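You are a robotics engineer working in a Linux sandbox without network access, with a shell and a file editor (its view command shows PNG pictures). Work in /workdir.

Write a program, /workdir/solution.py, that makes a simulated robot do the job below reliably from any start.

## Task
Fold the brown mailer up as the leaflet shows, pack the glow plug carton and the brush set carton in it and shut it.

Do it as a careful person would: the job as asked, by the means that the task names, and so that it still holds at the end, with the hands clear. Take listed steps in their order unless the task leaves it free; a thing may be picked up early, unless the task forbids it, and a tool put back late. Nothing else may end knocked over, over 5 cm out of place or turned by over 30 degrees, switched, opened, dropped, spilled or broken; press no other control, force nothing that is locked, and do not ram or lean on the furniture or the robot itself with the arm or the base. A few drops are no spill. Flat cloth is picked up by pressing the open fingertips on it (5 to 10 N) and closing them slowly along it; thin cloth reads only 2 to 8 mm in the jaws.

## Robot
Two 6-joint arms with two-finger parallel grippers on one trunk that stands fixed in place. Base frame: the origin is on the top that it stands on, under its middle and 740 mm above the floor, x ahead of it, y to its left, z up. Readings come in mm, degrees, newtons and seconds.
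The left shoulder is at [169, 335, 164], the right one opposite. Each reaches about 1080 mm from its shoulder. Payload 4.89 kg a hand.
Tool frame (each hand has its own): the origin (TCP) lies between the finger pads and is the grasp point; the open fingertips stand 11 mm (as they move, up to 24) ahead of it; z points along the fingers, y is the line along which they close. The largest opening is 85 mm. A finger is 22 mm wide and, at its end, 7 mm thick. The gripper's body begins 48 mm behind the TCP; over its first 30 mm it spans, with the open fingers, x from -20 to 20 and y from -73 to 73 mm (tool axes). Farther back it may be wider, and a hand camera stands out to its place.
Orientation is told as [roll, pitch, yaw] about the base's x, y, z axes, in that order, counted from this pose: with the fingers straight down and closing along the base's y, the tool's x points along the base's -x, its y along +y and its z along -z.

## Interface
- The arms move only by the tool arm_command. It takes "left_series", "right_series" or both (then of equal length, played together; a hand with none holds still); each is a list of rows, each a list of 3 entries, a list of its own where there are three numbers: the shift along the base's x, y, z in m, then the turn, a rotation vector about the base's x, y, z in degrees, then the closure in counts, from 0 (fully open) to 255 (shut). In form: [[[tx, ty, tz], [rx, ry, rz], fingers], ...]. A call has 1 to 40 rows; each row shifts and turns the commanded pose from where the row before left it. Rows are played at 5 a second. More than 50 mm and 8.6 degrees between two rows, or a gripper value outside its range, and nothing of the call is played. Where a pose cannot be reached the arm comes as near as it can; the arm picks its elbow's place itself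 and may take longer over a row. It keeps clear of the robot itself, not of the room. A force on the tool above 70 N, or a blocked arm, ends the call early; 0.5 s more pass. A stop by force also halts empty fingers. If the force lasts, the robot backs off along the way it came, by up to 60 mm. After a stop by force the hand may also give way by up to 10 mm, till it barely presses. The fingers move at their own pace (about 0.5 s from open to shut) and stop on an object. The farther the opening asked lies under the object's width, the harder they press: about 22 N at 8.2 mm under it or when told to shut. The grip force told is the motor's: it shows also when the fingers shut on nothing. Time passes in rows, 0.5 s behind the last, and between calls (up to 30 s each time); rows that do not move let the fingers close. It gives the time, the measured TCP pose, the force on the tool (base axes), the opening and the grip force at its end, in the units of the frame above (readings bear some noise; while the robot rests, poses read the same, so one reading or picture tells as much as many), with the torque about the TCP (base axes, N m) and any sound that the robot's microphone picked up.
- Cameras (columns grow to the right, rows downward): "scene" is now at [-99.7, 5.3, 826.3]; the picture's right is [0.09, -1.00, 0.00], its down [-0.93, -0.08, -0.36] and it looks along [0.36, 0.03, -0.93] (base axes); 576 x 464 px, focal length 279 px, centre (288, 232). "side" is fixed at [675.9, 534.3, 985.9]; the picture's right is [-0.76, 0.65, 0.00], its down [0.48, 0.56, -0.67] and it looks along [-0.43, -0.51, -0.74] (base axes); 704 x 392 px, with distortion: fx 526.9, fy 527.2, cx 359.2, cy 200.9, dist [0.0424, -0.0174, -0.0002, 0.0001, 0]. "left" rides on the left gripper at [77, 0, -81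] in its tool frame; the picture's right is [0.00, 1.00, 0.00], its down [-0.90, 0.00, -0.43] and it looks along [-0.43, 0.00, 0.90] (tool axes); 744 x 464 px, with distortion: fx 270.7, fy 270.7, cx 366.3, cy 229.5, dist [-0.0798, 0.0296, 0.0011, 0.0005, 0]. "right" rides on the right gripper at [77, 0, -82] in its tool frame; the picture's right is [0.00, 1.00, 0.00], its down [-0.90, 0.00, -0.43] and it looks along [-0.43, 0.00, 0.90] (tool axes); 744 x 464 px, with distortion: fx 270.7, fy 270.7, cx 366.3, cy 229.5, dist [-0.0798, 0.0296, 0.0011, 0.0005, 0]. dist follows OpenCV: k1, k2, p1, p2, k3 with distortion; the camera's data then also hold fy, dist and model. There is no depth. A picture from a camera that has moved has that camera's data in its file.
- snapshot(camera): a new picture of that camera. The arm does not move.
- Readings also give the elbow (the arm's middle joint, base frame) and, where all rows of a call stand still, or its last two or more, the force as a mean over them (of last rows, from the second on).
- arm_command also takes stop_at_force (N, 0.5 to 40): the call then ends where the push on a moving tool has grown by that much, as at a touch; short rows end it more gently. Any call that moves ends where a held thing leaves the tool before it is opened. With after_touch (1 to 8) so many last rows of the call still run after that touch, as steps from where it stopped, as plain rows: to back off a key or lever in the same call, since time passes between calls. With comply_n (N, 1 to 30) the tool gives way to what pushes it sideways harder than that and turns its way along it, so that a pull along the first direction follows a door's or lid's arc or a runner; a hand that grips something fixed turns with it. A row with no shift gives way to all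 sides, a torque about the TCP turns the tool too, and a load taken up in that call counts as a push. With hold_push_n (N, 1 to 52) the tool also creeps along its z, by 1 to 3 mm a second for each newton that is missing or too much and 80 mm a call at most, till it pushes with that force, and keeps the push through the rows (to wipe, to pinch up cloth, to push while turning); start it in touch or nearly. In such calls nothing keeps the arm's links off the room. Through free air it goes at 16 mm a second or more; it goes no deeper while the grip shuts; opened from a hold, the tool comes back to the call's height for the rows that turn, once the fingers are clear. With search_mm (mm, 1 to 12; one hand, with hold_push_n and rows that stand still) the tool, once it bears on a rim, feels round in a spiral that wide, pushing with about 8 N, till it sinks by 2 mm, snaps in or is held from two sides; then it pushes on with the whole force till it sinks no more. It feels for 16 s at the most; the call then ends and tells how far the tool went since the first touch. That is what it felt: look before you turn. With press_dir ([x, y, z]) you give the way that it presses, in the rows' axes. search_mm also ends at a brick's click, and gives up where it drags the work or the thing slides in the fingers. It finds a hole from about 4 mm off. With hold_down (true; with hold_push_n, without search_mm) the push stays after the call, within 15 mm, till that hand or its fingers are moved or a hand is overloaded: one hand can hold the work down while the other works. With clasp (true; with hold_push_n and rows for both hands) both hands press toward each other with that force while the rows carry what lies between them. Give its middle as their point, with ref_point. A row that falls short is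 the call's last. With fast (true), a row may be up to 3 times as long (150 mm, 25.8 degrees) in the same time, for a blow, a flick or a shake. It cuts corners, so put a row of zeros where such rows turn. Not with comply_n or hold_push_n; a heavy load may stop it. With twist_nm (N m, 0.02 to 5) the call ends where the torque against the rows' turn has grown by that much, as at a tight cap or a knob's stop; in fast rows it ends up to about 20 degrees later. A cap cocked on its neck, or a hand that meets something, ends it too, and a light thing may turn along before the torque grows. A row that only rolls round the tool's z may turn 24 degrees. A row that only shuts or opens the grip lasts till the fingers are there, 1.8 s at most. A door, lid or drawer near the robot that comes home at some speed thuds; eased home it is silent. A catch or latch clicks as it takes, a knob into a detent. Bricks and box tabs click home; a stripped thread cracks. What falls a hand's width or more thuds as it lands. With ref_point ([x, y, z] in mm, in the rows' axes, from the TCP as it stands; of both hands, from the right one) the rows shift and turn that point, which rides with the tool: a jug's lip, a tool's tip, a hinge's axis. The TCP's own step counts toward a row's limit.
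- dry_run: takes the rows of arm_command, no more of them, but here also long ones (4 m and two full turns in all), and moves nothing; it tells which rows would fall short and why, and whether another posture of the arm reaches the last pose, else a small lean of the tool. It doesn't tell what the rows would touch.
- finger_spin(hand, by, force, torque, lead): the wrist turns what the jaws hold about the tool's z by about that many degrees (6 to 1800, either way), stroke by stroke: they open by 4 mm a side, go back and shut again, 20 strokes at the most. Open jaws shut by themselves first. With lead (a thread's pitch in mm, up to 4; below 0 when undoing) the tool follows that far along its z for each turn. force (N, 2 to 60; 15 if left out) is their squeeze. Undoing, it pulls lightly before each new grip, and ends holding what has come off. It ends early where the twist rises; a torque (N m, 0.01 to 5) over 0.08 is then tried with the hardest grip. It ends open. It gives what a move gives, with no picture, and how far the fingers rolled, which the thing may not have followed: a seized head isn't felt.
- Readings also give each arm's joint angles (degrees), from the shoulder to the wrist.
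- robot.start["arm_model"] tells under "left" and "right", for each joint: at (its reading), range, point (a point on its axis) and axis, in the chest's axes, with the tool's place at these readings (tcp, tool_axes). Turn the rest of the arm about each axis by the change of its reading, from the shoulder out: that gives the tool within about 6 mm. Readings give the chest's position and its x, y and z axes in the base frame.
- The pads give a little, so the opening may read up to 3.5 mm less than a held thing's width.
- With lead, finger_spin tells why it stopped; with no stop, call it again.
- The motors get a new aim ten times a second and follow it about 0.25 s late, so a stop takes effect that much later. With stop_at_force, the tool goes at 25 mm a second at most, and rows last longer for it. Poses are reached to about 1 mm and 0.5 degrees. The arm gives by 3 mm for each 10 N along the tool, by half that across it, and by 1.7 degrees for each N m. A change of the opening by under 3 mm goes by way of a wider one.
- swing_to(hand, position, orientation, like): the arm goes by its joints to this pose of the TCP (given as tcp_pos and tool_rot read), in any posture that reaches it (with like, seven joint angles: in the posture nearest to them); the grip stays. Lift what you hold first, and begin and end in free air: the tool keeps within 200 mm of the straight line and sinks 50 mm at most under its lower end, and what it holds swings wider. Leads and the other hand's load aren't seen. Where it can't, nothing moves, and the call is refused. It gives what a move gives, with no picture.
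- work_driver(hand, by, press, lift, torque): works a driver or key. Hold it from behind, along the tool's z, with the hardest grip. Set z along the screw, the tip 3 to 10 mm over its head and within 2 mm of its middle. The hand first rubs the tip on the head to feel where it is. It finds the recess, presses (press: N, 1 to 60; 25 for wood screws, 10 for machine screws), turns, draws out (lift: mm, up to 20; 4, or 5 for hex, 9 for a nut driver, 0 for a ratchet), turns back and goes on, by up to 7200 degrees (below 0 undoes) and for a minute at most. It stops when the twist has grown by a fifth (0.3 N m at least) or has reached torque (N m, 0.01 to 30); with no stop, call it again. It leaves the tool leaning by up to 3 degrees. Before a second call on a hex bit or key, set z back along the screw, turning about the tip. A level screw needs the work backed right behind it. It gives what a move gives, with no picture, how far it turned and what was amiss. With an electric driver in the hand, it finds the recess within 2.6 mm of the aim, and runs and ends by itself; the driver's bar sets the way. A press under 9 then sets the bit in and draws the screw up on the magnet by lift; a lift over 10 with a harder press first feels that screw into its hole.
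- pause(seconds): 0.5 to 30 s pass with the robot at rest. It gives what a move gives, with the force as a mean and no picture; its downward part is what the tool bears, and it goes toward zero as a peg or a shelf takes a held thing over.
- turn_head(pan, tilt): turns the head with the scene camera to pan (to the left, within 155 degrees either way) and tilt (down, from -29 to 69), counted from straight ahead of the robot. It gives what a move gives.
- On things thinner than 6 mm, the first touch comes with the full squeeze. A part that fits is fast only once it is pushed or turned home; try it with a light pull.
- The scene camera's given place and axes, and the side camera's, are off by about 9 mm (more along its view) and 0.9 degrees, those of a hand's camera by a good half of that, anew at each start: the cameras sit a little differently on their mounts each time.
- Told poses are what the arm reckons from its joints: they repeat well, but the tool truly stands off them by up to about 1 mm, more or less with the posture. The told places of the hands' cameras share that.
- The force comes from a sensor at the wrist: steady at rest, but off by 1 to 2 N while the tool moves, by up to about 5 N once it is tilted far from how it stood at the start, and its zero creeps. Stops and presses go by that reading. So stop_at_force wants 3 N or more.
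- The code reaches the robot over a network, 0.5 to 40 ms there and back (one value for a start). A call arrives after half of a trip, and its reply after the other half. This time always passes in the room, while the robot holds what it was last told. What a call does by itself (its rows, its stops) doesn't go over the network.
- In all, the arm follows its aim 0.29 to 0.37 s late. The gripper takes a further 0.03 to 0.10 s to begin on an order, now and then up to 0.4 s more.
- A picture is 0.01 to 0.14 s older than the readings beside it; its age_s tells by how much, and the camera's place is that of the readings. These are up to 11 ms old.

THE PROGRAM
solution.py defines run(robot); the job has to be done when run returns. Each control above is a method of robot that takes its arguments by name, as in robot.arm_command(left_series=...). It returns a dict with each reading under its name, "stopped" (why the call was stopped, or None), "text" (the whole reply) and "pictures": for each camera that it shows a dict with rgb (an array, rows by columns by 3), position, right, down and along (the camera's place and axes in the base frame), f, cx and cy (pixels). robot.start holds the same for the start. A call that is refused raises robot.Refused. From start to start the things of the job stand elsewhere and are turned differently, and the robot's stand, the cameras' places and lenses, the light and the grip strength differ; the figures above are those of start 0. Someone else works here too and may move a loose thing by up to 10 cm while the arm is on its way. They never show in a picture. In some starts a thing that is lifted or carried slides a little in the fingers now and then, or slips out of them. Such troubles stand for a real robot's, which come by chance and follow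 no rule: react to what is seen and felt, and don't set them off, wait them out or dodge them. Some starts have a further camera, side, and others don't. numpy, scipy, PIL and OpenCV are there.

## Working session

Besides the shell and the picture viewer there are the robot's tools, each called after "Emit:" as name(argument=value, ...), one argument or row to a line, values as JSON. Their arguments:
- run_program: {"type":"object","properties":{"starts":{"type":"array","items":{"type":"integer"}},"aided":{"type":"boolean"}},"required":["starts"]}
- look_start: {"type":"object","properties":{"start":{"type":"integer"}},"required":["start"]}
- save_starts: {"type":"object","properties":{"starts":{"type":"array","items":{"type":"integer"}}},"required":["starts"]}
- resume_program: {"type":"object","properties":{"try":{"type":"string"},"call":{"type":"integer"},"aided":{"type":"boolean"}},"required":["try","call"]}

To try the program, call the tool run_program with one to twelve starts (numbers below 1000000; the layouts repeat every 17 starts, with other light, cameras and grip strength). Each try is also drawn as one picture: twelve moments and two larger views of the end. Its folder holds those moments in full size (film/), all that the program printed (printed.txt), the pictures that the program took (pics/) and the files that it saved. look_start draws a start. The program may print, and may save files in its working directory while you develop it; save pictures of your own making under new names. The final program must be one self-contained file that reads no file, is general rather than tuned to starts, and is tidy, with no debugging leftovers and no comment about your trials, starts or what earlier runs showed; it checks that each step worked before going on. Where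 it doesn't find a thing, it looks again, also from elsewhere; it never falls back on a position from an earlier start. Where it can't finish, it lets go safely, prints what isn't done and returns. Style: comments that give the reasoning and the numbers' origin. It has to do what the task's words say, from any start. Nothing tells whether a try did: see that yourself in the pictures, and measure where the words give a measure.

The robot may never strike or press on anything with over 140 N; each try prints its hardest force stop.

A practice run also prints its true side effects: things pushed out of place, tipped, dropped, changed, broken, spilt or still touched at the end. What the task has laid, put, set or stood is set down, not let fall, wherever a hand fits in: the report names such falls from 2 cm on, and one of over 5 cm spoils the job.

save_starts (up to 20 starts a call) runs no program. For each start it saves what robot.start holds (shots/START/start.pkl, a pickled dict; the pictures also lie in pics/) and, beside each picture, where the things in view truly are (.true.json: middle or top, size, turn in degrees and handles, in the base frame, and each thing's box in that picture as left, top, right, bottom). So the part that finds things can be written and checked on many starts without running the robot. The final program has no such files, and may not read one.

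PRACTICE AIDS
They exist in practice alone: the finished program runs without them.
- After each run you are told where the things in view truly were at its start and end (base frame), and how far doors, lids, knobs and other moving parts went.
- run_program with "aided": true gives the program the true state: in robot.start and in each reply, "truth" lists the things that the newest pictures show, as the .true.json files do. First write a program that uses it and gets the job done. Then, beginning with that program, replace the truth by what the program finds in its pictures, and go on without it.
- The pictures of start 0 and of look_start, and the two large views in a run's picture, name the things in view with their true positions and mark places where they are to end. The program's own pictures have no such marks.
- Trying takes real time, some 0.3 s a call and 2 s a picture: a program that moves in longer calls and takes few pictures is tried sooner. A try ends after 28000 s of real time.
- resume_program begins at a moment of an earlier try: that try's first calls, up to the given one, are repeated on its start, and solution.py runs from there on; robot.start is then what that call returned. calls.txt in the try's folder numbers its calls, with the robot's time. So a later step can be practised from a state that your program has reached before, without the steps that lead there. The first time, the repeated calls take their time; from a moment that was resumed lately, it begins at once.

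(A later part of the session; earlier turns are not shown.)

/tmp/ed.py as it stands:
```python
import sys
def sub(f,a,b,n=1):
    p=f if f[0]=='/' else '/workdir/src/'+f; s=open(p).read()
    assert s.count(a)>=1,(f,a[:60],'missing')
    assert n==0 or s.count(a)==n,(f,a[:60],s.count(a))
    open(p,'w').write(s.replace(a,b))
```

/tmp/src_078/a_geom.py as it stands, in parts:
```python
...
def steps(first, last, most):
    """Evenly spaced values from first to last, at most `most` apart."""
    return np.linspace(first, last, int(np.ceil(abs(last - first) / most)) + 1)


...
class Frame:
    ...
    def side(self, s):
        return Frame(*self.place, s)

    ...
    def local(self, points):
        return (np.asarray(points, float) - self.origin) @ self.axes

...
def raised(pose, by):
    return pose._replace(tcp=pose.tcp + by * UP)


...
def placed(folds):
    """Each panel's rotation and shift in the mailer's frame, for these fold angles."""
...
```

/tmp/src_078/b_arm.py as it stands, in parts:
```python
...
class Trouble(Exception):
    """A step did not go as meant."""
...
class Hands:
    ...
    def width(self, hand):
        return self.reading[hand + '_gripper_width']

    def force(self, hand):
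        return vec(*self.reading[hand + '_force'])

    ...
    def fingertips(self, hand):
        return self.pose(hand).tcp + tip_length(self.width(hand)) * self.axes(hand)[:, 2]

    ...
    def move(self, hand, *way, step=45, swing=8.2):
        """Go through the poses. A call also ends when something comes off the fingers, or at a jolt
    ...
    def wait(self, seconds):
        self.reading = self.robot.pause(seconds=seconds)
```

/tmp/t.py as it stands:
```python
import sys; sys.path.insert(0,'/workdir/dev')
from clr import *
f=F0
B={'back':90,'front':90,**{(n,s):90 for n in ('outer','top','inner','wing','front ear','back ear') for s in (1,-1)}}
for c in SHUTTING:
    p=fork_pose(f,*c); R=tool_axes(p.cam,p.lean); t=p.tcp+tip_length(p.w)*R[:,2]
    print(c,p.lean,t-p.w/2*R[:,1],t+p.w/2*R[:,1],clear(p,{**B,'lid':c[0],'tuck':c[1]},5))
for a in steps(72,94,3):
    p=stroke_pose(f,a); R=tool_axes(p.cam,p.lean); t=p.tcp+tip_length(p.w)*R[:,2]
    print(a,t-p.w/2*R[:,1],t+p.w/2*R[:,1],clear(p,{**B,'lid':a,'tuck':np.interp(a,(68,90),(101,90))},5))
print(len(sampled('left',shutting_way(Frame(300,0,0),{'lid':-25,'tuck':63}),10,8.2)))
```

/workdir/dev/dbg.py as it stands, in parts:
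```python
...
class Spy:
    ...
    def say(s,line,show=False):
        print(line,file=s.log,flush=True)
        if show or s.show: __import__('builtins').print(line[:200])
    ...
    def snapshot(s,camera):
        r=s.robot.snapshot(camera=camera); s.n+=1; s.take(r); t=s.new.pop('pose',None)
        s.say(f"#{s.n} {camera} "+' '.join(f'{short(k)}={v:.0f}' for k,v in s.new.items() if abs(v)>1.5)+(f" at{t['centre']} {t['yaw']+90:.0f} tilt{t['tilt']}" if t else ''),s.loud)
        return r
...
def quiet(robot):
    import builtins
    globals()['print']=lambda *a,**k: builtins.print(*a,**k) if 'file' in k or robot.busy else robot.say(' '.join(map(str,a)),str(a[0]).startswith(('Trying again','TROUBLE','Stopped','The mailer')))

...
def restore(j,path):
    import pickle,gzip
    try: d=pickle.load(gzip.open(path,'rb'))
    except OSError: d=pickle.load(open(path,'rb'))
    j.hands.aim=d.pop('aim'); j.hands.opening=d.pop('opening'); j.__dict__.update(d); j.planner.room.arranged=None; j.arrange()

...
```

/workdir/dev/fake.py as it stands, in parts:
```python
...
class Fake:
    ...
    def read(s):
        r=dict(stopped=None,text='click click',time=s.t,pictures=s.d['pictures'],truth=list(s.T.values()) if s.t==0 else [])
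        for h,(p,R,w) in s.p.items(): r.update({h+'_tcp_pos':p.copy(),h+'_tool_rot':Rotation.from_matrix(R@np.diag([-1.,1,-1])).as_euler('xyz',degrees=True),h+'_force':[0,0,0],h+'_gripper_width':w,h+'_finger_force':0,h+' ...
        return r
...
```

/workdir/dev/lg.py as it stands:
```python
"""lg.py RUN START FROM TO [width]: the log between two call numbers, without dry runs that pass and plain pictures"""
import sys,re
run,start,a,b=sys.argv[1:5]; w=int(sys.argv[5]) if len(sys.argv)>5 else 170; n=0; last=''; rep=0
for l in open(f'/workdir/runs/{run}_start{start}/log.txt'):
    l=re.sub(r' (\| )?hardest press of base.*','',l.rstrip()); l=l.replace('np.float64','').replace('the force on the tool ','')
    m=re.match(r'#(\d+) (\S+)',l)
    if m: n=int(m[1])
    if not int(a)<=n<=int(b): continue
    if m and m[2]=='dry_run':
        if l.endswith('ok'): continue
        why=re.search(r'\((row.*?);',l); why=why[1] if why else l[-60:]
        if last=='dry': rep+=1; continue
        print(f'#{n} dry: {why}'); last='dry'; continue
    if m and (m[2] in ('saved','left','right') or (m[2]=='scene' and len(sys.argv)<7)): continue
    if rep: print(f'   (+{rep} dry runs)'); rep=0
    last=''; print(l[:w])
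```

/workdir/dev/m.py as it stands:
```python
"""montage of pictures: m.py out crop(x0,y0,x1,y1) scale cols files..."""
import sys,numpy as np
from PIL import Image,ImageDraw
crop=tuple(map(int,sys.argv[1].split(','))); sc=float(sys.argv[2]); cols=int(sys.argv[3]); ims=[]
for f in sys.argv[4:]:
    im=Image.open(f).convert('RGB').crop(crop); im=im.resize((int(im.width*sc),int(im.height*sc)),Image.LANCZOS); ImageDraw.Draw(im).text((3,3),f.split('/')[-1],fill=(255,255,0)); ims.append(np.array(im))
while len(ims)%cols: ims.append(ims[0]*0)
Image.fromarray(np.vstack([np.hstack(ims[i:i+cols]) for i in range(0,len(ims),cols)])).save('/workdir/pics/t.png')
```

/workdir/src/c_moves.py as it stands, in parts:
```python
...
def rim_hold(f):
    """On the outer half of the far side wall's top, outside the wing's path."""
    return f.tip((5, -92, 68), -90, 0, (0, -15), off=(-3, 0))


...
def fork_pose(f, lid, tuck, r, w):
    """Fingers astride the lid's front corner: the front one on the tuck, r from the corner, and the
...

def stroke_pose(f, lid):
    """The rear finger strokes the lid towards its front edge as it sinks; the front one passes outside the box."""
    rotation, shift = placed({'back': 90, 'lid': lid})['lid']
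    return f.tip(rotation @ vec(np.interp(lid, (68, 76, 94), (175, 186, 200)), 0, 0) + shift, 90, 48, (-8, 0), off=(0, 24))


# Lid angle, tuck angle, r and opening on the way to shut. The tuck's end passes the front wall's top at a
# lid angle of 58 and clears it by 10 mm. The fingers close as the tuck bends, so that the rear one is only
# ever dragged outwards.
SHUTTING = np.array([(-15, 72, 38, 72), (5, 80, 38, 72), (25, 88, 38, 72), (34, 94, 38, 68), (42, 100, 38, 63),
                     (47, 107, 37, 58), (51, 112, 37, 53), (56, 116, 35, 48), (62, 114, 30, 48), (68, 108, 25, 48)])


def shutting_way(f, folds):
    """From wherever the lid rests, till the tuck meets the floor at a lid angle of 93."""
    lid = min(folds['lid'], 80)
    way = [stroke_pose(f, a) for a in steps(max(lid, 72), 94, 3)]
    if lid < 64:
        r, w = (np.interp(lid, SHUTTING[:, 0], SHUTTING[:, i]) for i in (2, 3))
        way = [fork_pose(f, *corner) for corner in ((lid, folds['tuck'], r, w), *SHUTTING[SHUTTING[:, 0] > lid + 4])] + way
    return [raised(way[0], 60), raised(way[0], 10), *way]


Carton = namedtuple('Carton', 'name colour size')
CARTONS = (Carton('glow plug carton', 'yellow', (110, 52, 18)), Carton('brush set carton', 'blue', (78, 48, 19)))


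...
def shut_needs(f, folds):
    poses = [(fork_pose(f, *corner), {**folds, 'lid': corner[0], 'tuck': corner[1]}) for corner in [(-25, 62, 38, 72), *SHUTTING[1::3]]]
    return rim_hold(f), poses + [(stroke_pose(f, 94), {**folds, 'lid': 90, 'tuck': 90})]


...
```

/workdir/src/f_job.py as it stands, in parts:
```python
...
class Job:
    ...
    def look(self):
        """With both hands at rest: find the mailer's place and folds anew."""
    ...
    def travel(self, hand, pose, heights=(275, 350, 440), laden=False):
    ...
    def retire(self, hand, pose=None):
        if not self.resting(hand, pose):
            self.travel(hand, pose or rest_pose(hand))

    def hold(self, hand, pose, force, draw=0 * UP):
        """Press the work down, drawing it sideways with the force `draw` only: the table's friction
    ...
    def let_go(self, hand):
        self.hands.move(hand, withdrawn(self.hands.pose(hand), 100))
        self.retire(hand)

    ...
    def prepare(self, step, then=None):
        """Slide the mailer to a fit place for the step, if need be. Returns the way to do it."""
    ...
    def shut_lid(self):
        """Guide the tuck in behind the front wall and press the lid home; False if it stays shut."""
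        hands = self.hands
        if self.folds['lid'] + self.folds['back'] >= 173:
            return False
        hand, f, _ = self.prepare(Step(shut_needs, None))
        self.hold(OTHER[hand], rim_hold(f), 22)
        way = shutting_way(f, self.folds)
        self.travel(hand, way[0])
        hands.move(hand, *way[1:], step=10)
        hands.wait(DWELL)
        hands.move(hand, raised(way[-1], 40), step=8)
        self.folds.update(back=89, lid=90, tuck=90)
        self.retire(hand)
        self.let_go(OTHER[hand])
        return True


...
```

Emit:
resume_program(
  try="075_start0",
  call=443,
  aided=true,
)

```text
start 0: the program ran to its end; ended at 805 s after 43 calls; force stops 0; side effects: post box lid is still touched; post box left roll is still touched; post box flap is still touched; glow plug carton was let fall 2 cm into its place; picture: runs/082_start0/film.png
truly, at the start (base frame, mm): brown mailer middle [277.0, 49.0, 2.0], turned 80.0 degrees; glow plug carton middle [171.0, -321.0, 9.0], turned -67.0 degrees; brown mailer inside top [273.0, 49.0, 3.0], turned 80.0 degrees; brush set carton middle [103.0, 297.0, 10.0], turned 42.0 degrees; brown mailer left front ear middle [340.0, -76.0, 2.0], turned to -0.0 degrees (shut 90.0, open 0.0); brown mailer front wall middle [362.0, 33.0, 2.0], turned to 0.0 degrees (shut 90.0, open 0.0); brown mailer left outer wall middle [254.0, -73.0, 2.0], turned to -0.0 degrees (shut 90.0, open 0.0)
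truly, at the end (base frame, mm): brown mailer middle [255.0, -106.0, 2.0], turned -115.0 degrees; glow plug carton middle [321.0, 558.0, 9.0], turned 55.0 degrees; brown mailer inside top [258.0, -108.0, 3.0], turned -115.0 degrees; brush set carton middle [259.0, -103.0, 13.0], turned 64.0 degrees; brown mailer tuck flap middle [219.0, -89.0, 157.0], turned to 36.2 degrees (shut 90.0, open 0.0); brown mailer left lid wing middle [290.0, -34.0, 93.0], turned to 88.4 degrees (shut 90.0, open 0.0); brown mailer left wall top middle [292.0, -27.0, 67.0], turned to 88.0 degrees (shut 90.0, open 0.0); brown mailer left outer wall middle [294.0, -24.0, 34.0], turned to 90.2 degrees (shut 90.0, open 0.0); brown mailer left inner wall middle [291.0, -30.0, 35.0], turned to 91.8 degrees (shut 90.0, open 0.0); brown mailer lid middle [273.0, -114.0, 108.0], turned to 37.0 degrees (shut 90.0, open 0.0); brown mailer right lid wing middle [222.0, -179.0, 93.0], turned to 87.7 degrees (shut 90.0, open 0.0); brown mailer front wall middle [206.0, -83.0, 34.0], turned to 90.4 degrees (shut 90.0, open 0.0); brown mailer right wall top middle [218.0, -185.0, 67.0], turned to 88.2 degrees (shut 90.0, open 0.0); brown mailer back wall middle [303.0, -129.0, 34.0], turned to 91.2 degrees (shut 90.0, open 0.0); brown mailer right inner wall middle [219.0, -182.0, 35.0], turned to 91.2 degrees (shut 90.0, open 0.0); brown mailer right outer wall middle [216.0, -188.0, 34.0], turned to 89.6 degrees (shut 90.0, open 0.0)
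truly, parts that move: brown mailer left front ear turns from 90 (shut) to 0 (open) degrees: -0 at the start, -0 to -0 on the way, -0 at the end; brown mailer front wall turns from 90 (shut) to 0 (open) degrees: 0 at the start, 0 to 90.4 on the way, 90.4 at the end; brown mailer left outer wall turns from 90 (shut) to 0 (open) degrees: -0 at the start, -0 to 90.2 on the way, 90.2 at the end; brown mailer tuck flap turns from 90 (shut) to 0 (open) degrees: 63.4 at the start, 36.2 to 77.4 on the way, 36.2 at the end; brown mailer right lid wing turns from 90 (shut) to 0 (open) degrees: 86.6 at the start, 86.6 to 88.1 on the way, 87.7 at the end; brown mailer lid turns from 90 (shut) to 0 (open) degrees: -23.9 at the start, -27.1 to 43.9 on the way, 37 at the end; brown mailer left lid wing turns from 90 (shut) to 0 (open) degrees: 84.9 at the start, 84.8 to 88.5 on the way, 88.4 at the end; brown mailer right wall top turns from 90 (shut) to 0 (open) degrees: 88.2 at the start, 88.2 to 88.2 on the way, 88.2 at the end
0 b=85.5 l=-27.1 t=63.3 w85,87 F[ 1.   0.7 -0.6] tip[ 85.3   2.  174. ] w72.4
1 b=90.0 l=-14.0 t=63.0 w85,87 F[ 1.3  1.2 -0.5] tip[ 42.2   1.9 160.3] w72.4
2 b=91.2 l=1.7 t=64.4 w85,87 F[ 8.8  2.1 11.4] tip[ 14.1   2.6 139.7] w78.8
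3 b=91.2 l=7.8 t=66.8 w85,87 F[ 9.5  1.  20.7] tip[  6.4   2.4 131.3] w82.8
4 b=91.2 l=15.4 t=71.0 w85,87 F[ 7.5  2.7 17.9] tip[ -0.6   2.8 121.5] w81.2
5 b=91.2 l=19.2 t=74.3 w85,87 F[ 6.9  3.2 18.4] tip[ -3.2   2.7 116.3] w79.2
6 b=91.2 l=23.8 t=76.4 w85,87 F[ 5.9  1.1 15.3] tip[ -6.2   3.2 110.3] w77.6
7 b=91.2 l=28.2 t=77.4 w87,87 F[ 7.3 -3.3  9.2] tip[ -9.3   2.8 105.2] w77.2
8 b=91.2 l=30.9 t=74.9 w87,87 F[ 6.5 -0.8 15.7] tip[-11.8   2.9 103.2] w78.8
9 b=91.2 l=35.4 t=69.8 w88,88 F[ 5.2  1.1 17.6] tip[-17.3   3.1 100.2] w82.0
10 b=91.2 l=38.9 t=64.8 w88,88 F[ 9.3  1.6 10.9] tip[-21.9   2.6  98.1] w85.2
12 b=91.2 l=41.8 t=61.8 w88,88 F[18.  -1.4 11.5] tip[-24.1   2.4  96.2] w86.8
14 b=91.2 l=43.9 t=60.5 w88,88 F[22.6  1.3 18.5] tip[-25.6   2.7  93.8] w87.6
up b=91.2 l=37.0 t=36.2 w88,88 F[ 2.  -0.7  5.4] tip[-26.9   1.6 124.6] w67.6
```

```bash
cd /workdir; python3 dev/m.py 72,64,672,464 0.62 3 $(ls runs/082_start0/pics/*right.png | sed -n 3,11p)
```

```text
(no output)
```

View /workdir/pics/t.png

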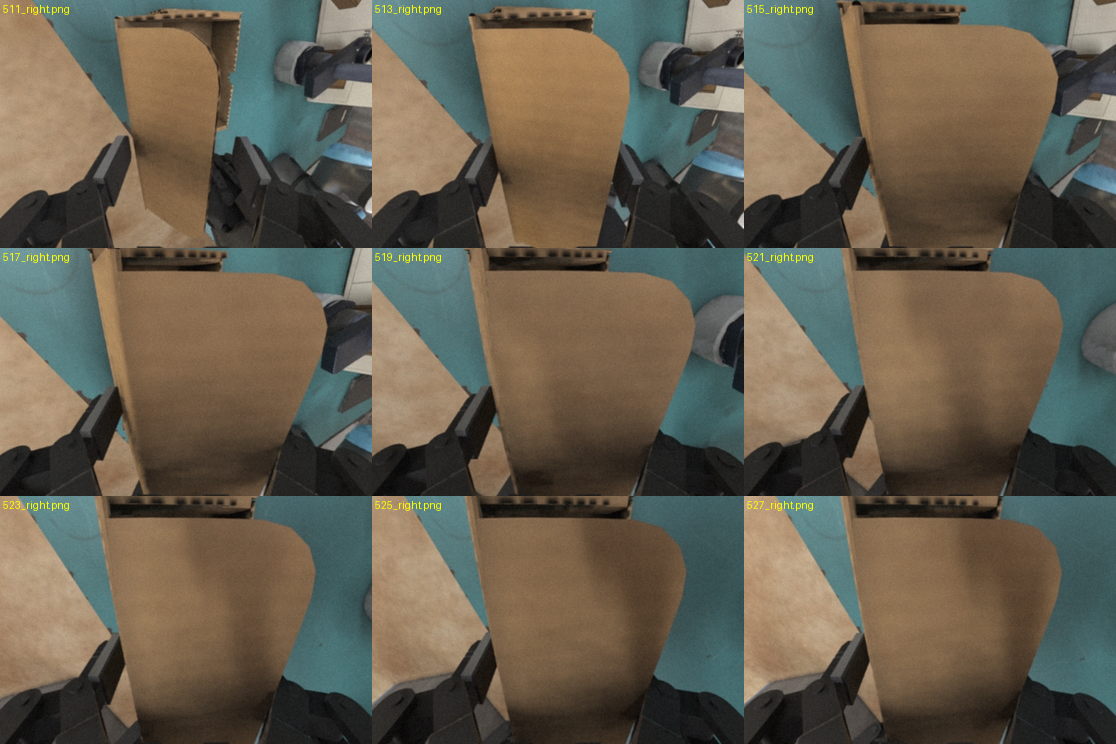

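```bash
cd /workdir; python3 - <<'E'
p='src/c_moves.py'; s=open(p).read()
a=s.index('def stroke_pose'); b=s.index("Carton = namedtuple")
s=s[:a]+'''def stroke_pose(f, lid):
    """The rear finger strokes the lid towards its front edge as it sinks; the front one passes outside the box."""
    rotation, shift = placed({'back': 90, 'lid': lid})['lid']
    return f.tip(rotation @ vec(np.interp(lid, (68, 82, 94), (185, 198, 204)), 0, 0) + shift, 90, 39, (-13, 0), off=(0, 19.5))


# Lid angle, tuck angle, r and opening on the way to shut. The tuck's end passes the front wall's top at a
# lid angle of 58 and clears it by 10 mm. The fingers close as the tuck bends, so that the rear one is not
# dragged inwards.
SHUTTING = np.array([(-15, 72, 38, 50), (5, 80, 38, 50), (25, 88, 38, 50), (34, 94, 38, 50), (42, 100, 37, 47),
                     (50, 111, 35, 43), (56, 116, 33, 39), (62, 114, 29, 39), (68, 108, 24, 39)])


def shutting_way(f, folds):
    """From wherever the lid rests: guiding the tuck in, and pressing on till it meets the floor at a lid angle of 93."""
    lid = min(folds['lid'], 80)
    pressing = [stroke_pose(f, a) for a in steps(max(lid, 72), 94, 3)]
    if lid < 64:
        r, w = (np.interp(lid, SHUTTING[:, 0], SHUTTING[:, i]) for i in (2, 3))
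        guiding = [fork_pose(f, *corner) for corner in ((lid, folds['tuck'], r, w), *SHUTTING[SHUTTING[:, 0] > lid + 4])]
    else:
        guiding = [stroke_pose(f, lid)]
    return [raised(guiding[0], 60), raised(guiding[0], 10), *guiding[1:]], pressing


'''+s[b:]
s=s.replace("(-25, 62, 38, 72), *SHUTTING[1::3]","(-25, 62, 38, 50), *SHUTTING[::3]")
open(p,'w').write(s)
E
sed -i 's/^print(len.*//' /tmp/t.py; python3 /tmp/t.py
cat > solution.py <<'E'
import sys; sys.path.insert(0,'/workdir/dev')
from dbg import *
def run(robot):
    robot=Spy(robot); quiet(robot); j=Job(robot); hands=j.hands
    restore(j,'/workdir/runs/075_start0/state_packed.pkl')
    def st(tag):
        robot.snapshot(camera=hand); robot.say(tag+' '+' '.join(f'{k[0]}={robot.new.get(k,np.nan):.1f}' for k in ('back','lid','tuck','front'))+f' F{hands.force(hand)@f.axes} tip{robot.f.side(1).local(hands.fingertips(hand))} w{hands.width(hand)}',True)
    try:
        hand,f,_=j.prepare(Step(shut_needs,None))
        j.hold(OTHER[hand],rim_hold(f),22)
        way,press=shutting_way(f,j.folds)
        j.travel(hand,way[0]); hands.move(hand,*way[1:],step=10); st('guided')
        if hands.width(hand)<50:
            hands.move(hand,*press,step=10); st('end')
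            hands.wait(6); st('dwell')
        hands.move(hand,raised(hands.aim[hand],45),step=8); st('up')
        j.folds.update(back=89, lid=90, tuck=90)
        j.retire(hand); j.let_go(OTHER[hand]); robot.chatty=True; j.look()
        hands.wait(30); st('later')
    except Trouble as e: print('TROUBLE',e)
E
```

```text
[-15  72  38  50] [25.  0.  0.] [ 50.1   0.  189.9] [ 95.4   0.  168.7] pad-tuck:-1
[ 5 80 38 50] [25.  0.  0.] [  7.1   0.  175.9] [ 52.4   0.  154.8] pad-tuck:0 pad-lid:5
[25 88 38 50] [15.6  0.   0. ] [-25.9   0.  148.2] [ 22.2   0.  134.8] pad-lid:-1 pad-tuck:0
[34 94 38 50] [6.7 0.  0. ] [-35.6   0.  131.3] [ 14.1   0.  125.5] pad-lid:-1 pad-tuck:0
[ 42 100  37  47] [-2.8  0.   0. ] [-40.2   0.  116.3] [  6.7   0.  118.6] pad-lid:-1 pad-tuck:0
[ 50 111  35  43] [-9.5  0.   0. ] [-39.2   0.  101.4] [  3.2   0.  108.5] pad-lid:-1 pad-tuck:0
[ 56 116  33  39] [-15.5   0.    0. ] [-39.1   0.   92.7] [ -1.5   0.  103.2] pad-lid:-1 pad-tuck:0
[ 62 114  29  39] [-14.8   0.    0. ] [-42.2   0.   87. ] [-4.5  0.  96.9] pad-lid:-1 pad-tuck:0
[ 68 108  24  39] [-13.8   0.    0. ] [-46.5   0.   82. ] [-8.7  0.  91.3] pad-lid:-1 pad-tuck:0
72.0 [-49.8   0.   80.7] [-11.8   0.   89.5] pad-lid:0 pad-tuck:0
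74.75 [-53.3   0.   78.2] [-15.3   0.   87. ] pad-lid:0 pad-tuck:2
77.5 [-56.7   0.   75.4] [-18.7   0.   84.2] pad-lid:0
80.25 [-60.    0.   72.3] [-22.    0.   81.1] pad-lid:0
83.0 [-62.7   0.   68.9] [-24.7   0.   77.7] pad-lid:0
85.75 [-64.5   0.   65.2] [-26.5   0.   74. ] pad-lid:0
88.5 [-66.2   0.   61.4] [-28.2   0.   70.2] pad-lid:0
91.25 [-67.6   0.   57.4] [-29.6   0.   66.2] pad-lid:0
94.0 [-68.9   0.   53.3] [-30.9   0.   62.1] pad-lid:0
```

Emit:
resume_program(
  try="075_start0",
  call=443,
  aided=true,
)

```text
start 0: the program ran to its end; ended at 847 s after 32 calls; force stops 0; side effects: glow plug carton was let fall 2 cm into its place; picture: runs/083_start0/film.png
truly, at the start (base frame, mm): brown mailer middle [277.0, 49.0, 2.0], turned 80.0 degrees; glow plug carton middle [171.0, -321.0, 9.0], turned -67.0 degrees; brown mailer inside top [273.0, 49.0, 3.0], turned 80.0 degrees; brush set carton middle [103.0, 297.0, 10.0], turned 42.0 degrees; brown mailer left front ear middle [340.0, -76.0, 2.0], turned to -0.0 degrees (shut 90.0, open 0.0); brown mailer front wall middle [362.0, 33.0, 2.0], turned to 0.0 degrees (shut 90.0, open 0.0); brown mailer left outer wall middle [254.0, -73.0, 2.0], turned to -0.0 degrees (shut 90.0, open 0.0)
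truly, at the end (base frame, mm): brown mailer middle [266.0, -110.0, 2.0], turned -112.0 degrees; glow plug carton middle [321.0, 558.0, 9.0], turned 55.0 degrees; brown mailer inside top [270.0, -111.0, 3.0], turned -112.0 degrees; brush set carton middle [270.0, -107.0, 13.0], turned 67.0 degrees; brown mailer right wall top middle [234.0, -191.0, 67.0], turned to 88.2 degrees (shut 90.0, open 0.0); brown mailer right back ear middle [261.0, -202.0, 32.0], turned to 89.5 degrees (shut 90.0, open 0.0); brown mailer right lid wing middle [238.0, -184.0, 40.0], turned to 89.1 degrees (shut 90.0, open 0.0); brown mailer back wall middle [315.0, -129.0, 34.0], turned to 91.2 degrees (shut 90.0, open 0.0); brown mailer right outer wall middle [232.0, -194.0, 34.0], turned to 89.6 degrees (shut 90.0, open 0.0); brown mailer lid middle [266.0, -110.0, 64.0], turned to 91.3 degrees (shut 90.0, open 0.0); brown mailer right inner wall middle [235.0, -188.0, 35.0], turned to 91.1 degrees (shut 90.0, open 0.0); brown mailer left wall top middle [298.0, -28.0, 67.0], turned to 87.4 degrees (shut 90.0, open 0.0); brown mailer left lid wing middle [297.0, -36.0, 40.0], turned to 89.1 degrees (shut 90.0, open 0.0); brown mailer tuck flap middle [218.0, -91.0, 33.0], turned to 88.3 degrees (shut 90.0, open 0.0); brown mailer front wall middle [215.0, -90.0, 34.0], turned to 89.1 degrees (shut 90.0, open 0.0); brown mailer left inner wall middle [297.0, -32.0, 35.0], turned to 92.0 degrees (shut 90.0, open 0.0)
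truly, parts that move: brown mailer left front ear turns from 90 (shut) to 0 (open) degrees: -0 at the start, -0 to 89.6 on the way, 89.5 at the end; brown mailer front wall turns from 90 (shut) to 0 (open) degrees: 0 at the start, 0 to 90.4 on the way, 89.1 at the end; brown mailer left outer wall turns from 90 (shut) to 0 (open) degrees: -0 at the start, -0 to 90.1 on the way, 89.6 at the end; brown mailer tuck flap turns from 90 (shut) to 0 (open) degrees: 63.4 at the start, 63.4 to 111.1 on the way, 88.3 at the end; brown mailer right lid wing turns from 90 (shut) to 0 (open) degrees: 86.6 at the start, 86.6 to 89.1 on the way, 89.1 at the end; brown mailer lid turns from 90 (shut) to 0 (open) degrees: -23.9 at the start, -23.9 to 91.4 on the way, 91.3 at the end; brown mailer left lid wing turns from 90 (shut) to 0 (open) degrees: 84.9 at the start, 84.9 to 89.1 on the way, 89.1 at the end; brown mailer right wall top turns from 90 (shut) to 0 (open) degrees: 88.2 at the start, 88.2 to 88.2 on the way, 88.2 at the end
guided b=91.2 l=63.9 t=111.1 f=90.4 F[-0.9  1.4  5.3] tip[-25.2   3.6  88.7] w41.6
end b=nan l=91.4 t=88.2 f=89.2 F[ 0.3 -0.3  5.8] tip[-47.2   2.7  59.4] w39.6
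dwell b=nan l=91.4 t=88.2 f=89.2 F[-0.4  0.3  5.9] tip[-47.3   2.7  59.2] w39.6
up b=91.2 l=91.3 t=88.3 f=89.2 F[ 0.2 -0.5  0.3] tip[-47.5   2.1 102.7] w38.8
#30 look front=89 back=91 lid=87/91 tuck=86 fe+=81/90 be+=81 w+=68/89 o+=89 t+=84/87 i+=90 fe-=84/90 be-=84/90 w-=86/89 o-=89 t-=82/88 i-=90 at[ 264. -110.  -22.] err[-2.3 -0.4] -0.1
later b=91.2 l=91.3 t=88.3 f=89.1 F[ 0.8  0.8 -1.5] tip[ 199.  -129.5  319.7] w0.0
```

```bash
cd /workdir; python3 - <<'E'
import sys; sys.path.insert(0,'/tmp')
from ed import sub
sub('f_job.py',"""        way = shutting_way(f, self.folds)
        self.travel(hand, way[0])
        hands.move(hand, *way[1:], step=10)
        hands.wait(DWELL)
        hands.move(hand, raised(way[-1], 40), step=8)
""","""        guiding, pressing = shutting_way(f, self.folds)
        self.travel(hand, guiding[0])
        hands.move(hand, *guiding[1:], step=10)
        if hands.width(hand) > guiding[-1].w + 12:
            self.folds.update(lid=40, tuck=70)
            raise Trouble('the tuck got stuck between the fingers')
        hands.move(hand, *pressing, step=10)
        hands.wait(DWELL)
        hands.move(hand, raised(pressing[-1], 45), step=8)
""")
sub('f_job.py',"self.folds.update(back=89, lid=90, tuck=90)","self.folds.update(back=90, lid=90, tuck=90)")
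E
grep -n "Trying again\|Stopped\|done" runs/079_start3/log.txt | cut -c1-170; echo; grep -n "Trying again\|Stopped\|done" runs/079_start12/log.txt | cut -c1-170
```

```text
48:#41 next_parking done 125s
204:Trying again: the left arm was stopped: stopped in row 3 (left hand): the force on the tool passed its limit at 70 N (the readings are from after the stop); the comma
247:#214 next_wall done 911s
255:Trying again: the left arm finds no way to where it should go
316:Trying again: the left arm finds no way to where it should go
425:#369 next_side done 1583s
454:#394 open_lid done 1680s
484:Trying again: the glow plug carton slipped out of the fingers
545:Trying again: the left arm finds no way to where it should go
637:Trying again: the left arm finds no way to where it should go
732:Trying again: the left arm was stopped: stopped in row 24 (left hand): the force on the tool passed its limit at 88 N (the readings are from after the stop); the comm
798:Trying again: the mailer has been moved
834:#734 next_packing done 2231s
864:Trying again: the right arm was stopped: stopped in row 21 (right hand): the force on the tool passed its limit at 71 N (the readings are from after the stop); the co
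911:Trying again: the left arm finds no way to where it should go
951:Trying again: the right arm was stopped: stopped in row 40 (right hand): the force on the tool passed its limit at 73 N (the readings are from after the stop); the co
1041:Stopped because too many attempts failed. Not done: shutting the lid.

70:#59 next_parking done 183s
169:Trying again: the left arm finds no way to where it should go
252:Trying again: the left arm finds no way to where it should go
335:Trying again: the left arm finds no way to where it should go
418:Trying again: the left arm finds no way to where it should go
501:Trying again: the left arm finds no way to where it should go
584:Trying again: the left arm finds no way to where it should go
667:Trying again: the left arm finds no way to where it should go
750:Trying again: the left arm finds no way to where it should go
818:Trying again: the right arm finds no way to where it should go
896:Trying again: the left arm finds no way to where it should go
1024:Stopped because too many attempts failed. Not done: raising the front and back walls, folding the sides, opening the lid, packing the cartons, shutting the lid.
```

```bash
cd /workdir; python3 dev/lg.py 079 12 1 200 175 | head -90
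```

```text
#1 turn_head {'pan': 0, 'tilt': 69}
#3 2s l3 tip[241.5 444.4 369.4] F[-0.4 -0.1 -0.1] w85.2 oF[-0.2 -0.2  0.5] el95 j7 -21
#4 3s r1 tip[400.8 -12.  369.7] F[-0.5 -0.3 -0.1] w85.2 oF[-0.6  0.3 -0.3] el65 j7 25
#5 6s l12 tip[180.  294.  319.5] F[0.4 0.4 0.9] w0.0 oF[-0.1 -0.2 -0.1] el99 j7 24
#6 10s r12 tip[ 296.9 -303.3  319.9] F[-0.4  0.9 -0.1] w0.0 oF[0.7 0.  0.7] el99 j7 24
#11 19s l22 tip[ 96.   41.2 287.4] F[-0.6  1.  -0.3] w0.0 oF[-1.2  1.  -0.1] el108 j7 -50
#14 24s l22 tip[180.1 294.3 320.1] F[ 1.2 -0.4  0.6] w0.0 oF[-0.7  1.1 -0.3] el99 j7 24
#16 29s r22 tip[115.5 -56.9 287.7] F[-0.4 -0.1  0.1] w0.0 oF[0.4 0.2 0.9] el104 j7 -46
#19 34s r22 tip[ 297.  -303.3  320.4] F[-1.3  1.3 -0.5] w0.0 oF[ 0.1 -0.6  1.2] el99 j7 24
#19 look  at[169.  50. -11.] err[1.3 0.5] 0.1
grasp glow plug carton [294.9 309.6  52.1] right [410. 320. 335.] (180, 0) 24.508054294987062
#21 41s r18 tip[ 75.  279.6  57.7] F[-0.1 -0.2  0.2] w76.0 oF[0.2 0.6 0.5] el70 j7 10
hover [294.9 309.6  52.1] [295.3 312.   52.4]
#24 42s r1 tip[ 74.8 281.9  42.3] F[-0.3 -0.6  0.4] w76.0 oF[0.3 0.7 0.4] el70 j7 10
#25 44s r6 tip[ 74.8 282.1  12.2] F[-0.4 -0.5  0.4] w76.0 oF[0.1 0.5 0.5] el71 j7 10
#26 46s r1 tip[ 74.8 282.1   6. ] F[-0.5 -0.3  0.5] w52.4 oF[0.  0.3 0.4] el71 j7 10
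#27 46s r1 tip[ 74.8 281.6  36.1] F[-0.2  0.1 -1.8] w52.4 oF[0.5 0.2 0.6] el70 j7 10
#29 52s r21 tip[ 295.2 -513.3   36.3] F[-0.7  0.1 -0.8] w52.4 oF[0.4 1.1 0.9] el148 j7 -2
#30 54s r6 tip[ 295.3 -513.7    6.6] F[ 0.1 -0.2 -0.8] w52.4 oF[0.6 0.9 1.2] el150 j7 -2
#31 55s r1 tip[ 295.3 -513.7   12.7] F[ 0.2 -0.2  0.5] w75.6 oF[0.7 1.2 1.3] el150 j7 -2
#32 56s r1 tip[ 294.9 -513.9   56.7] F[-0.2 -0.1 -0.3] w75.6 oF[0.5 0.5 0.8] el146 j7 -2
#34 59s r13 tip[ 296.6 -303.2  320.6] F[-0.4  1.1 -0.1] w0.0 oF[0.5 0.1 1.1] el99 j7 24
#37 look  at[169.  50. -11.] err[1.  0.5] 0.1
grasp brush set carton [  23.  -228.1  -39.8] left [ 272.2 -723.1  380. ] (0, 0) 23.0
#39 65s r12 tip[ 249.3 -739.2  355.8] F[-0.3 -0.1 -0.1] w0.0 oF[0.2 0.1 0.8] el101 j7 -1
#41 74s l38 tip[ -90.9 -302.8   57.4] F[-0.2  0.1  0.7] w71.6 oF[-0.5 -0.1  0.1] el94 j7 -138
hover [  23.  -228.1  -39.8] [  23.1 -229.1  -37.8]
#44 75s l1 tip[ -90.8 -303.    41.6] F[-0.2 -0.4  0.9] w71.6 oF[-0.4 -0.5  0.3] el95 j7 -136
#45 77s l6 tip[ -90.8 -302.9   12.2] F[-0.4 -0.3  0.8] w71.6 oF[-0.4 -0.5 -0.1] el96 j7 -136
#46 79s l1 tip[ -90.6 -303.2    6.9] F[-0.3  0.   3.1] w48.0 oF[-0.3 -0.3  0.1] el96 j7 -136
#47 80s l1 tip[ -90.7 -303.    35.6] F[-0.2 -0.4 -0.3] w48.0 oF[ 0.1 -0.3  0.3] el95 j7 -136
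#49 88s l36 tip[101.5 487.7  37.9] F[-1.1 -0.2  0.3] w48.0 oF[-0.2 -0.5 -0.3] el148 j7 -2
#50 90s l6 tip[101.5 487.4   8.9] F[-0.1 -0.6  0.6] w48.0 oF[ 0.1 -0.4  0.2] el150 j7 -2
#51 91s l1 tip[101.5 487.4  14.7] F[ 0.  -0.1  1.3] w72.0 oF[-0.2 -0.1  0.2] el150 j7 -2
#52 92s l2 tip[102.7 486.5  60.6] F[-0.5 -0.4 -0.1] w72.0 oF[-0.1 -0.1 -0.2] el146 j7 -2
#54 95s l13 tip[179.9 293.8 320.1] F[-0.2  0.2  0.8] w0.0 oF[-0.3 -0.1  0.3] el99 j7 24
#56 98s r12 tip[ 296.2 -303.1  320.6] F[-0.6  1.1 -0.2] w0.0 oF[-0.1  0.4  0.7] el99 j7 24
#59 look  at[169.  50. -11.] err[1.1 0.5] 0.1
#59 next_parking done 183s
tuck_edge_needs Way(margin=(20.5), hand='left', s=-1, option=(42, 0)) [169.1  50.3 -10.9]
#61 107s r24 tip[  3.6 -42.  101.5] F[-0.2 -0.4  0.6] w0.0 oF[0.9 0.8 0.3] el126 j7 -15
#64 110s r5 tip[ 18.4 -42.1  17.1] F[-0.4  0.2  0.8] w0.0 oF[0.8 0.7 0.2] el131 j7 -17
#65 112s r5 tip[ 21.  -41.8   3.7] F[-1.1 -2.2  9. ] w0.0 oF[0.9 0.3 0.2] el132 j7 -17
#66 114s r6 tip[ 21.  -41.7   3.5] F[-2.  -0.6 17. ] w0.0 oF[0.8 0.4 0.5] el132 j7 -17
#67 116s r6 tip[ 21.1 -41.8   3.4] F[-5.2 -3.2 25.6] w0.0 oF[0.8 0.5 0.3] el132 j7 -17
#68 118s r6 tip[ 21.1 -41.7   3.3] F[-6.3 -2.5 33.2] w0.0 oF[0.7 0.2 0.2] el132 j7 -17
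#69 119s r4 tip[ 21.1 -41.7   3.2] F[-7.  -3.3 36.4] w0.0 oF[0.5 0.6 0.3] el132 j7 -17
#71 127s l37 tip[302.9 -40.8 100.8] F[-0.5  0.1  0.4] w0.0 oF[-6.  -3.4 36.5] el98 j7 -154
#72 129s l5 tip[303.2 -41.1  12.9] F[0.1 0.3 0.1] w0.0 oF[-6.  -3.5 36.5] el102 j7 -154
#73 130s l2 tip[303.1 -41.    4.2] F[-0.8 -0.1  0.6] w0.0 oF[-6.  -3.4 36.5] el103 j7 -154
#74 132s l5 tip[303.1 -41.1   0.6] F[-0.3 -0.1  0.7] w0.0 oF[-5.8 -3.3 36.3] el103 j7 -154
#75 134s l5 tip[294.2 -41.1   0.7] F[3.8 0.6 0.2] w0.0 oF[-5.8 -3.3 36.5] el104 j7 -154
#76 135s l4 tip[294.3 -40.8   2.1] F[10.3 -0.2 -0.1] w0.0 oF[-5.8 -3.4 36.2] el105 j7 -154
#77 139s l13 tip[249.2 -41.2  48.2] F[ 1.7  0.5 -0.1] w0.0 oF[-6.4 -2.5 36.2] el97 j7 -156
#78 pause {'seconds': 2}
#79 143s l5 tip[289.3 -41.   97.1] F[-0.3  0.6  0.1] w0.0 oF[-6.1 -2.7 36. ] el92 j7 -156
#81 151s l37 tip[180.1 292.3 320.1] F[ 0.5 -0.1  0.7] w0.0 oF[-4.7  0.  35.6] el99 j7 24
#82 152s r3 tip[  3.4 -42.7 101.1] F[-0.4  0.  -0.2] w0.0 oF[0.4 0.7 0.6] el126 j7 -15
#84 158s r24 tip[ 296.4 -304.3  320.7] F[-1.   1.3 -0.2] w0.0 oF[-0.1  0.1  0.5] el99 j7 24
#87 look tuck=33 at[169.  50. -11.] err[0.4 0.8] 0.1
slide Way(margin=(25.0), hand='left', s=-1, option=(40,)) [[169.0, 50.0, -11.0], [144.0, 54.0, 10.0], [216.0, 54.0, 50.0], [234.0, 72.0, 60.0]]
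#89 168s l14 tip[282.7 -38.7  80.8] F[-0.3  1.2  0.3] w47.6 oF[-1.2  1.4 -0.2] el80 j7 110
#90 171s l9 tip[236.8 -39.2  26.5] F[3.6 0.8 8.2] w8.4 oF[-1.1  1.2 -0.4] el90 j7 111
#91 174s l14 tip[175.5 242.9  30.8] F[ 1.  -2.9  8. ] w6.8 oF[-0.8  1.2 -0.2] el136 j7 134
#92 175s l1 tip[174.9 243.7  30.5] F[ 0.6 -2.  10.7] w6.8 oF[-0.7  1.  -0.1] el136 j7 134
#93 178s l5 tip[184.8 276.   90.1] F[-0.3 -0.3  0. ] w30.0 oF[-0.8  1.2 -0.1] el130 j7 131
#95 182s l17 tip[180.2 296.1 318.7] F[ 0.1 -0.1  0.7] w0.0 oF[-0.9  1.5 -0.2] el99 j7 24
#98 look tuck=36/32 at[223.  55.  59.] err[ 0.4 -0.5] 0.4
front_edge_needs Way(margin=(22.412444819316647), hand='right', s=1, option=(-28, 180)) [222.7  55.1  59.4]
#100 189s l18 tip[ 44.2 -27.9 103.1] F[0.4 0.  0.5] w0.0 oF[ 1.   1.2 -0.1] el132 j7 2
#103 192s l5 tip[ 33.2 -28.2  18.6] F[-0.3  0.4  0.7] w0.0 oF[1.1 1.4 0. ] el138 j7 4
#104 193s l5 tip[ 31.2 -29.    3.5] F[0.1 1.6 5.3] w0.0 oF[0.7 1.4 0.1] el139 j7 5
#105 195s l6 tip[ 31.2 -29.1   3.2] F[ 2.   1.5 14.7] w0.0 oF[0.9 1.5 0.2] el139 j7 5
#106 197s l6 tip[ 31.1 -29.    3. ] F[ 6.6  3.7 26.7] w0.0 oF[ 0.3  1.4 -0.1] el139 j7 5
#107 199s l5 tip[ 31.1 -29.2   3. ] F[ 3.9  4.3 35.3] w0.0 oF[0.9 1.  0.1] el139 j7 5
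#108 200s l4 tip[ 31.  -29.3   3. ] F[ 5.8  2.1 34.8] w0.0 oF[0.5 1.3 0.2] el140 j7 5
#110 205s r21 tip[-137.5  -28.8  101.3] F[-0.1  0.   1.3] w0.0 oF[ 4.8  1.9 34.9] el136 j7 -10
#111 207s r5 tip[-137.2  -28.7   13.3] F[-0.2 -0.2  0.9] w0.0 oF[ 5.   1.5 34.6] el143 j7 -10
#112 208s r2 tip[-137.2  -28.8    4.2] F[0.1 0.1 0.8] w0.0 oF[ 4.9  1.6 34.7] el143 j7 -10
#113 210s r5 tip[-137.2  -28.8    1.6] F[-0.1 -0.5  0.5] w0.0 oF[ 4.8  1.7 34.8] el144 j7 -10
#114 212s r5 tip[-129.5  -28.8    1.5] F[-7.6 -0.9  2.5] w0.0 oF[ 4.8  1.6 34.7] el142 j7 -9
#115 213s r4 tip[-129.5  -28.8    1.5] F[-11.6  -0.5   4. ] w0.0 oF[ 4.8  1.3 34.6] el142 j7 -9
#116 216s r13 tip[-78.8 -28.2  62. ] F[-7.   0.1 15.3] w0.0 oF[ 5.4  1.6 34.7] el143 j7 -10
#117 pause {'seconds': 2}
#118 221s r5 tip[-120.8  -28.5  103.1] F[ 0.2  0.2 -0.7] w0.0 oF[ 5.6  2.  35. ] el141 j7 -10
#120 226s r22 tip[-216.1 -338.8  319. ] F[ 1.2  1.7 -0.2] w0.0 oF[ 5.1  1.9 35. ] el99 j7 24
#121 227s l3 tip[ 45.1 -28.8 103. ] F[ 0.1  0.3 -0.3] w0.0 oF[1.  1.3 0. ] el132 j7 3
#123 232s l18 tip[305.2 -25.1 320. ] F[-0.1 -0.5  0.3] w0.0 oF[ 1.4  1.3 -0.3] el99 j7 24
#126 look front=42/0 tuck=35 at[222.  55.  59.] err[-0.1 -1. ] 0.3
slide Way(margin=(25.0), hand='left', s=-1, option=(-26,)) [[222.0, 55.0, 59.0], [234.0, 54.0, 70.0]]Exception ignored on flushing sys.stdout:
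BrokenPipeError: [Errno 32] Broken pipe
```

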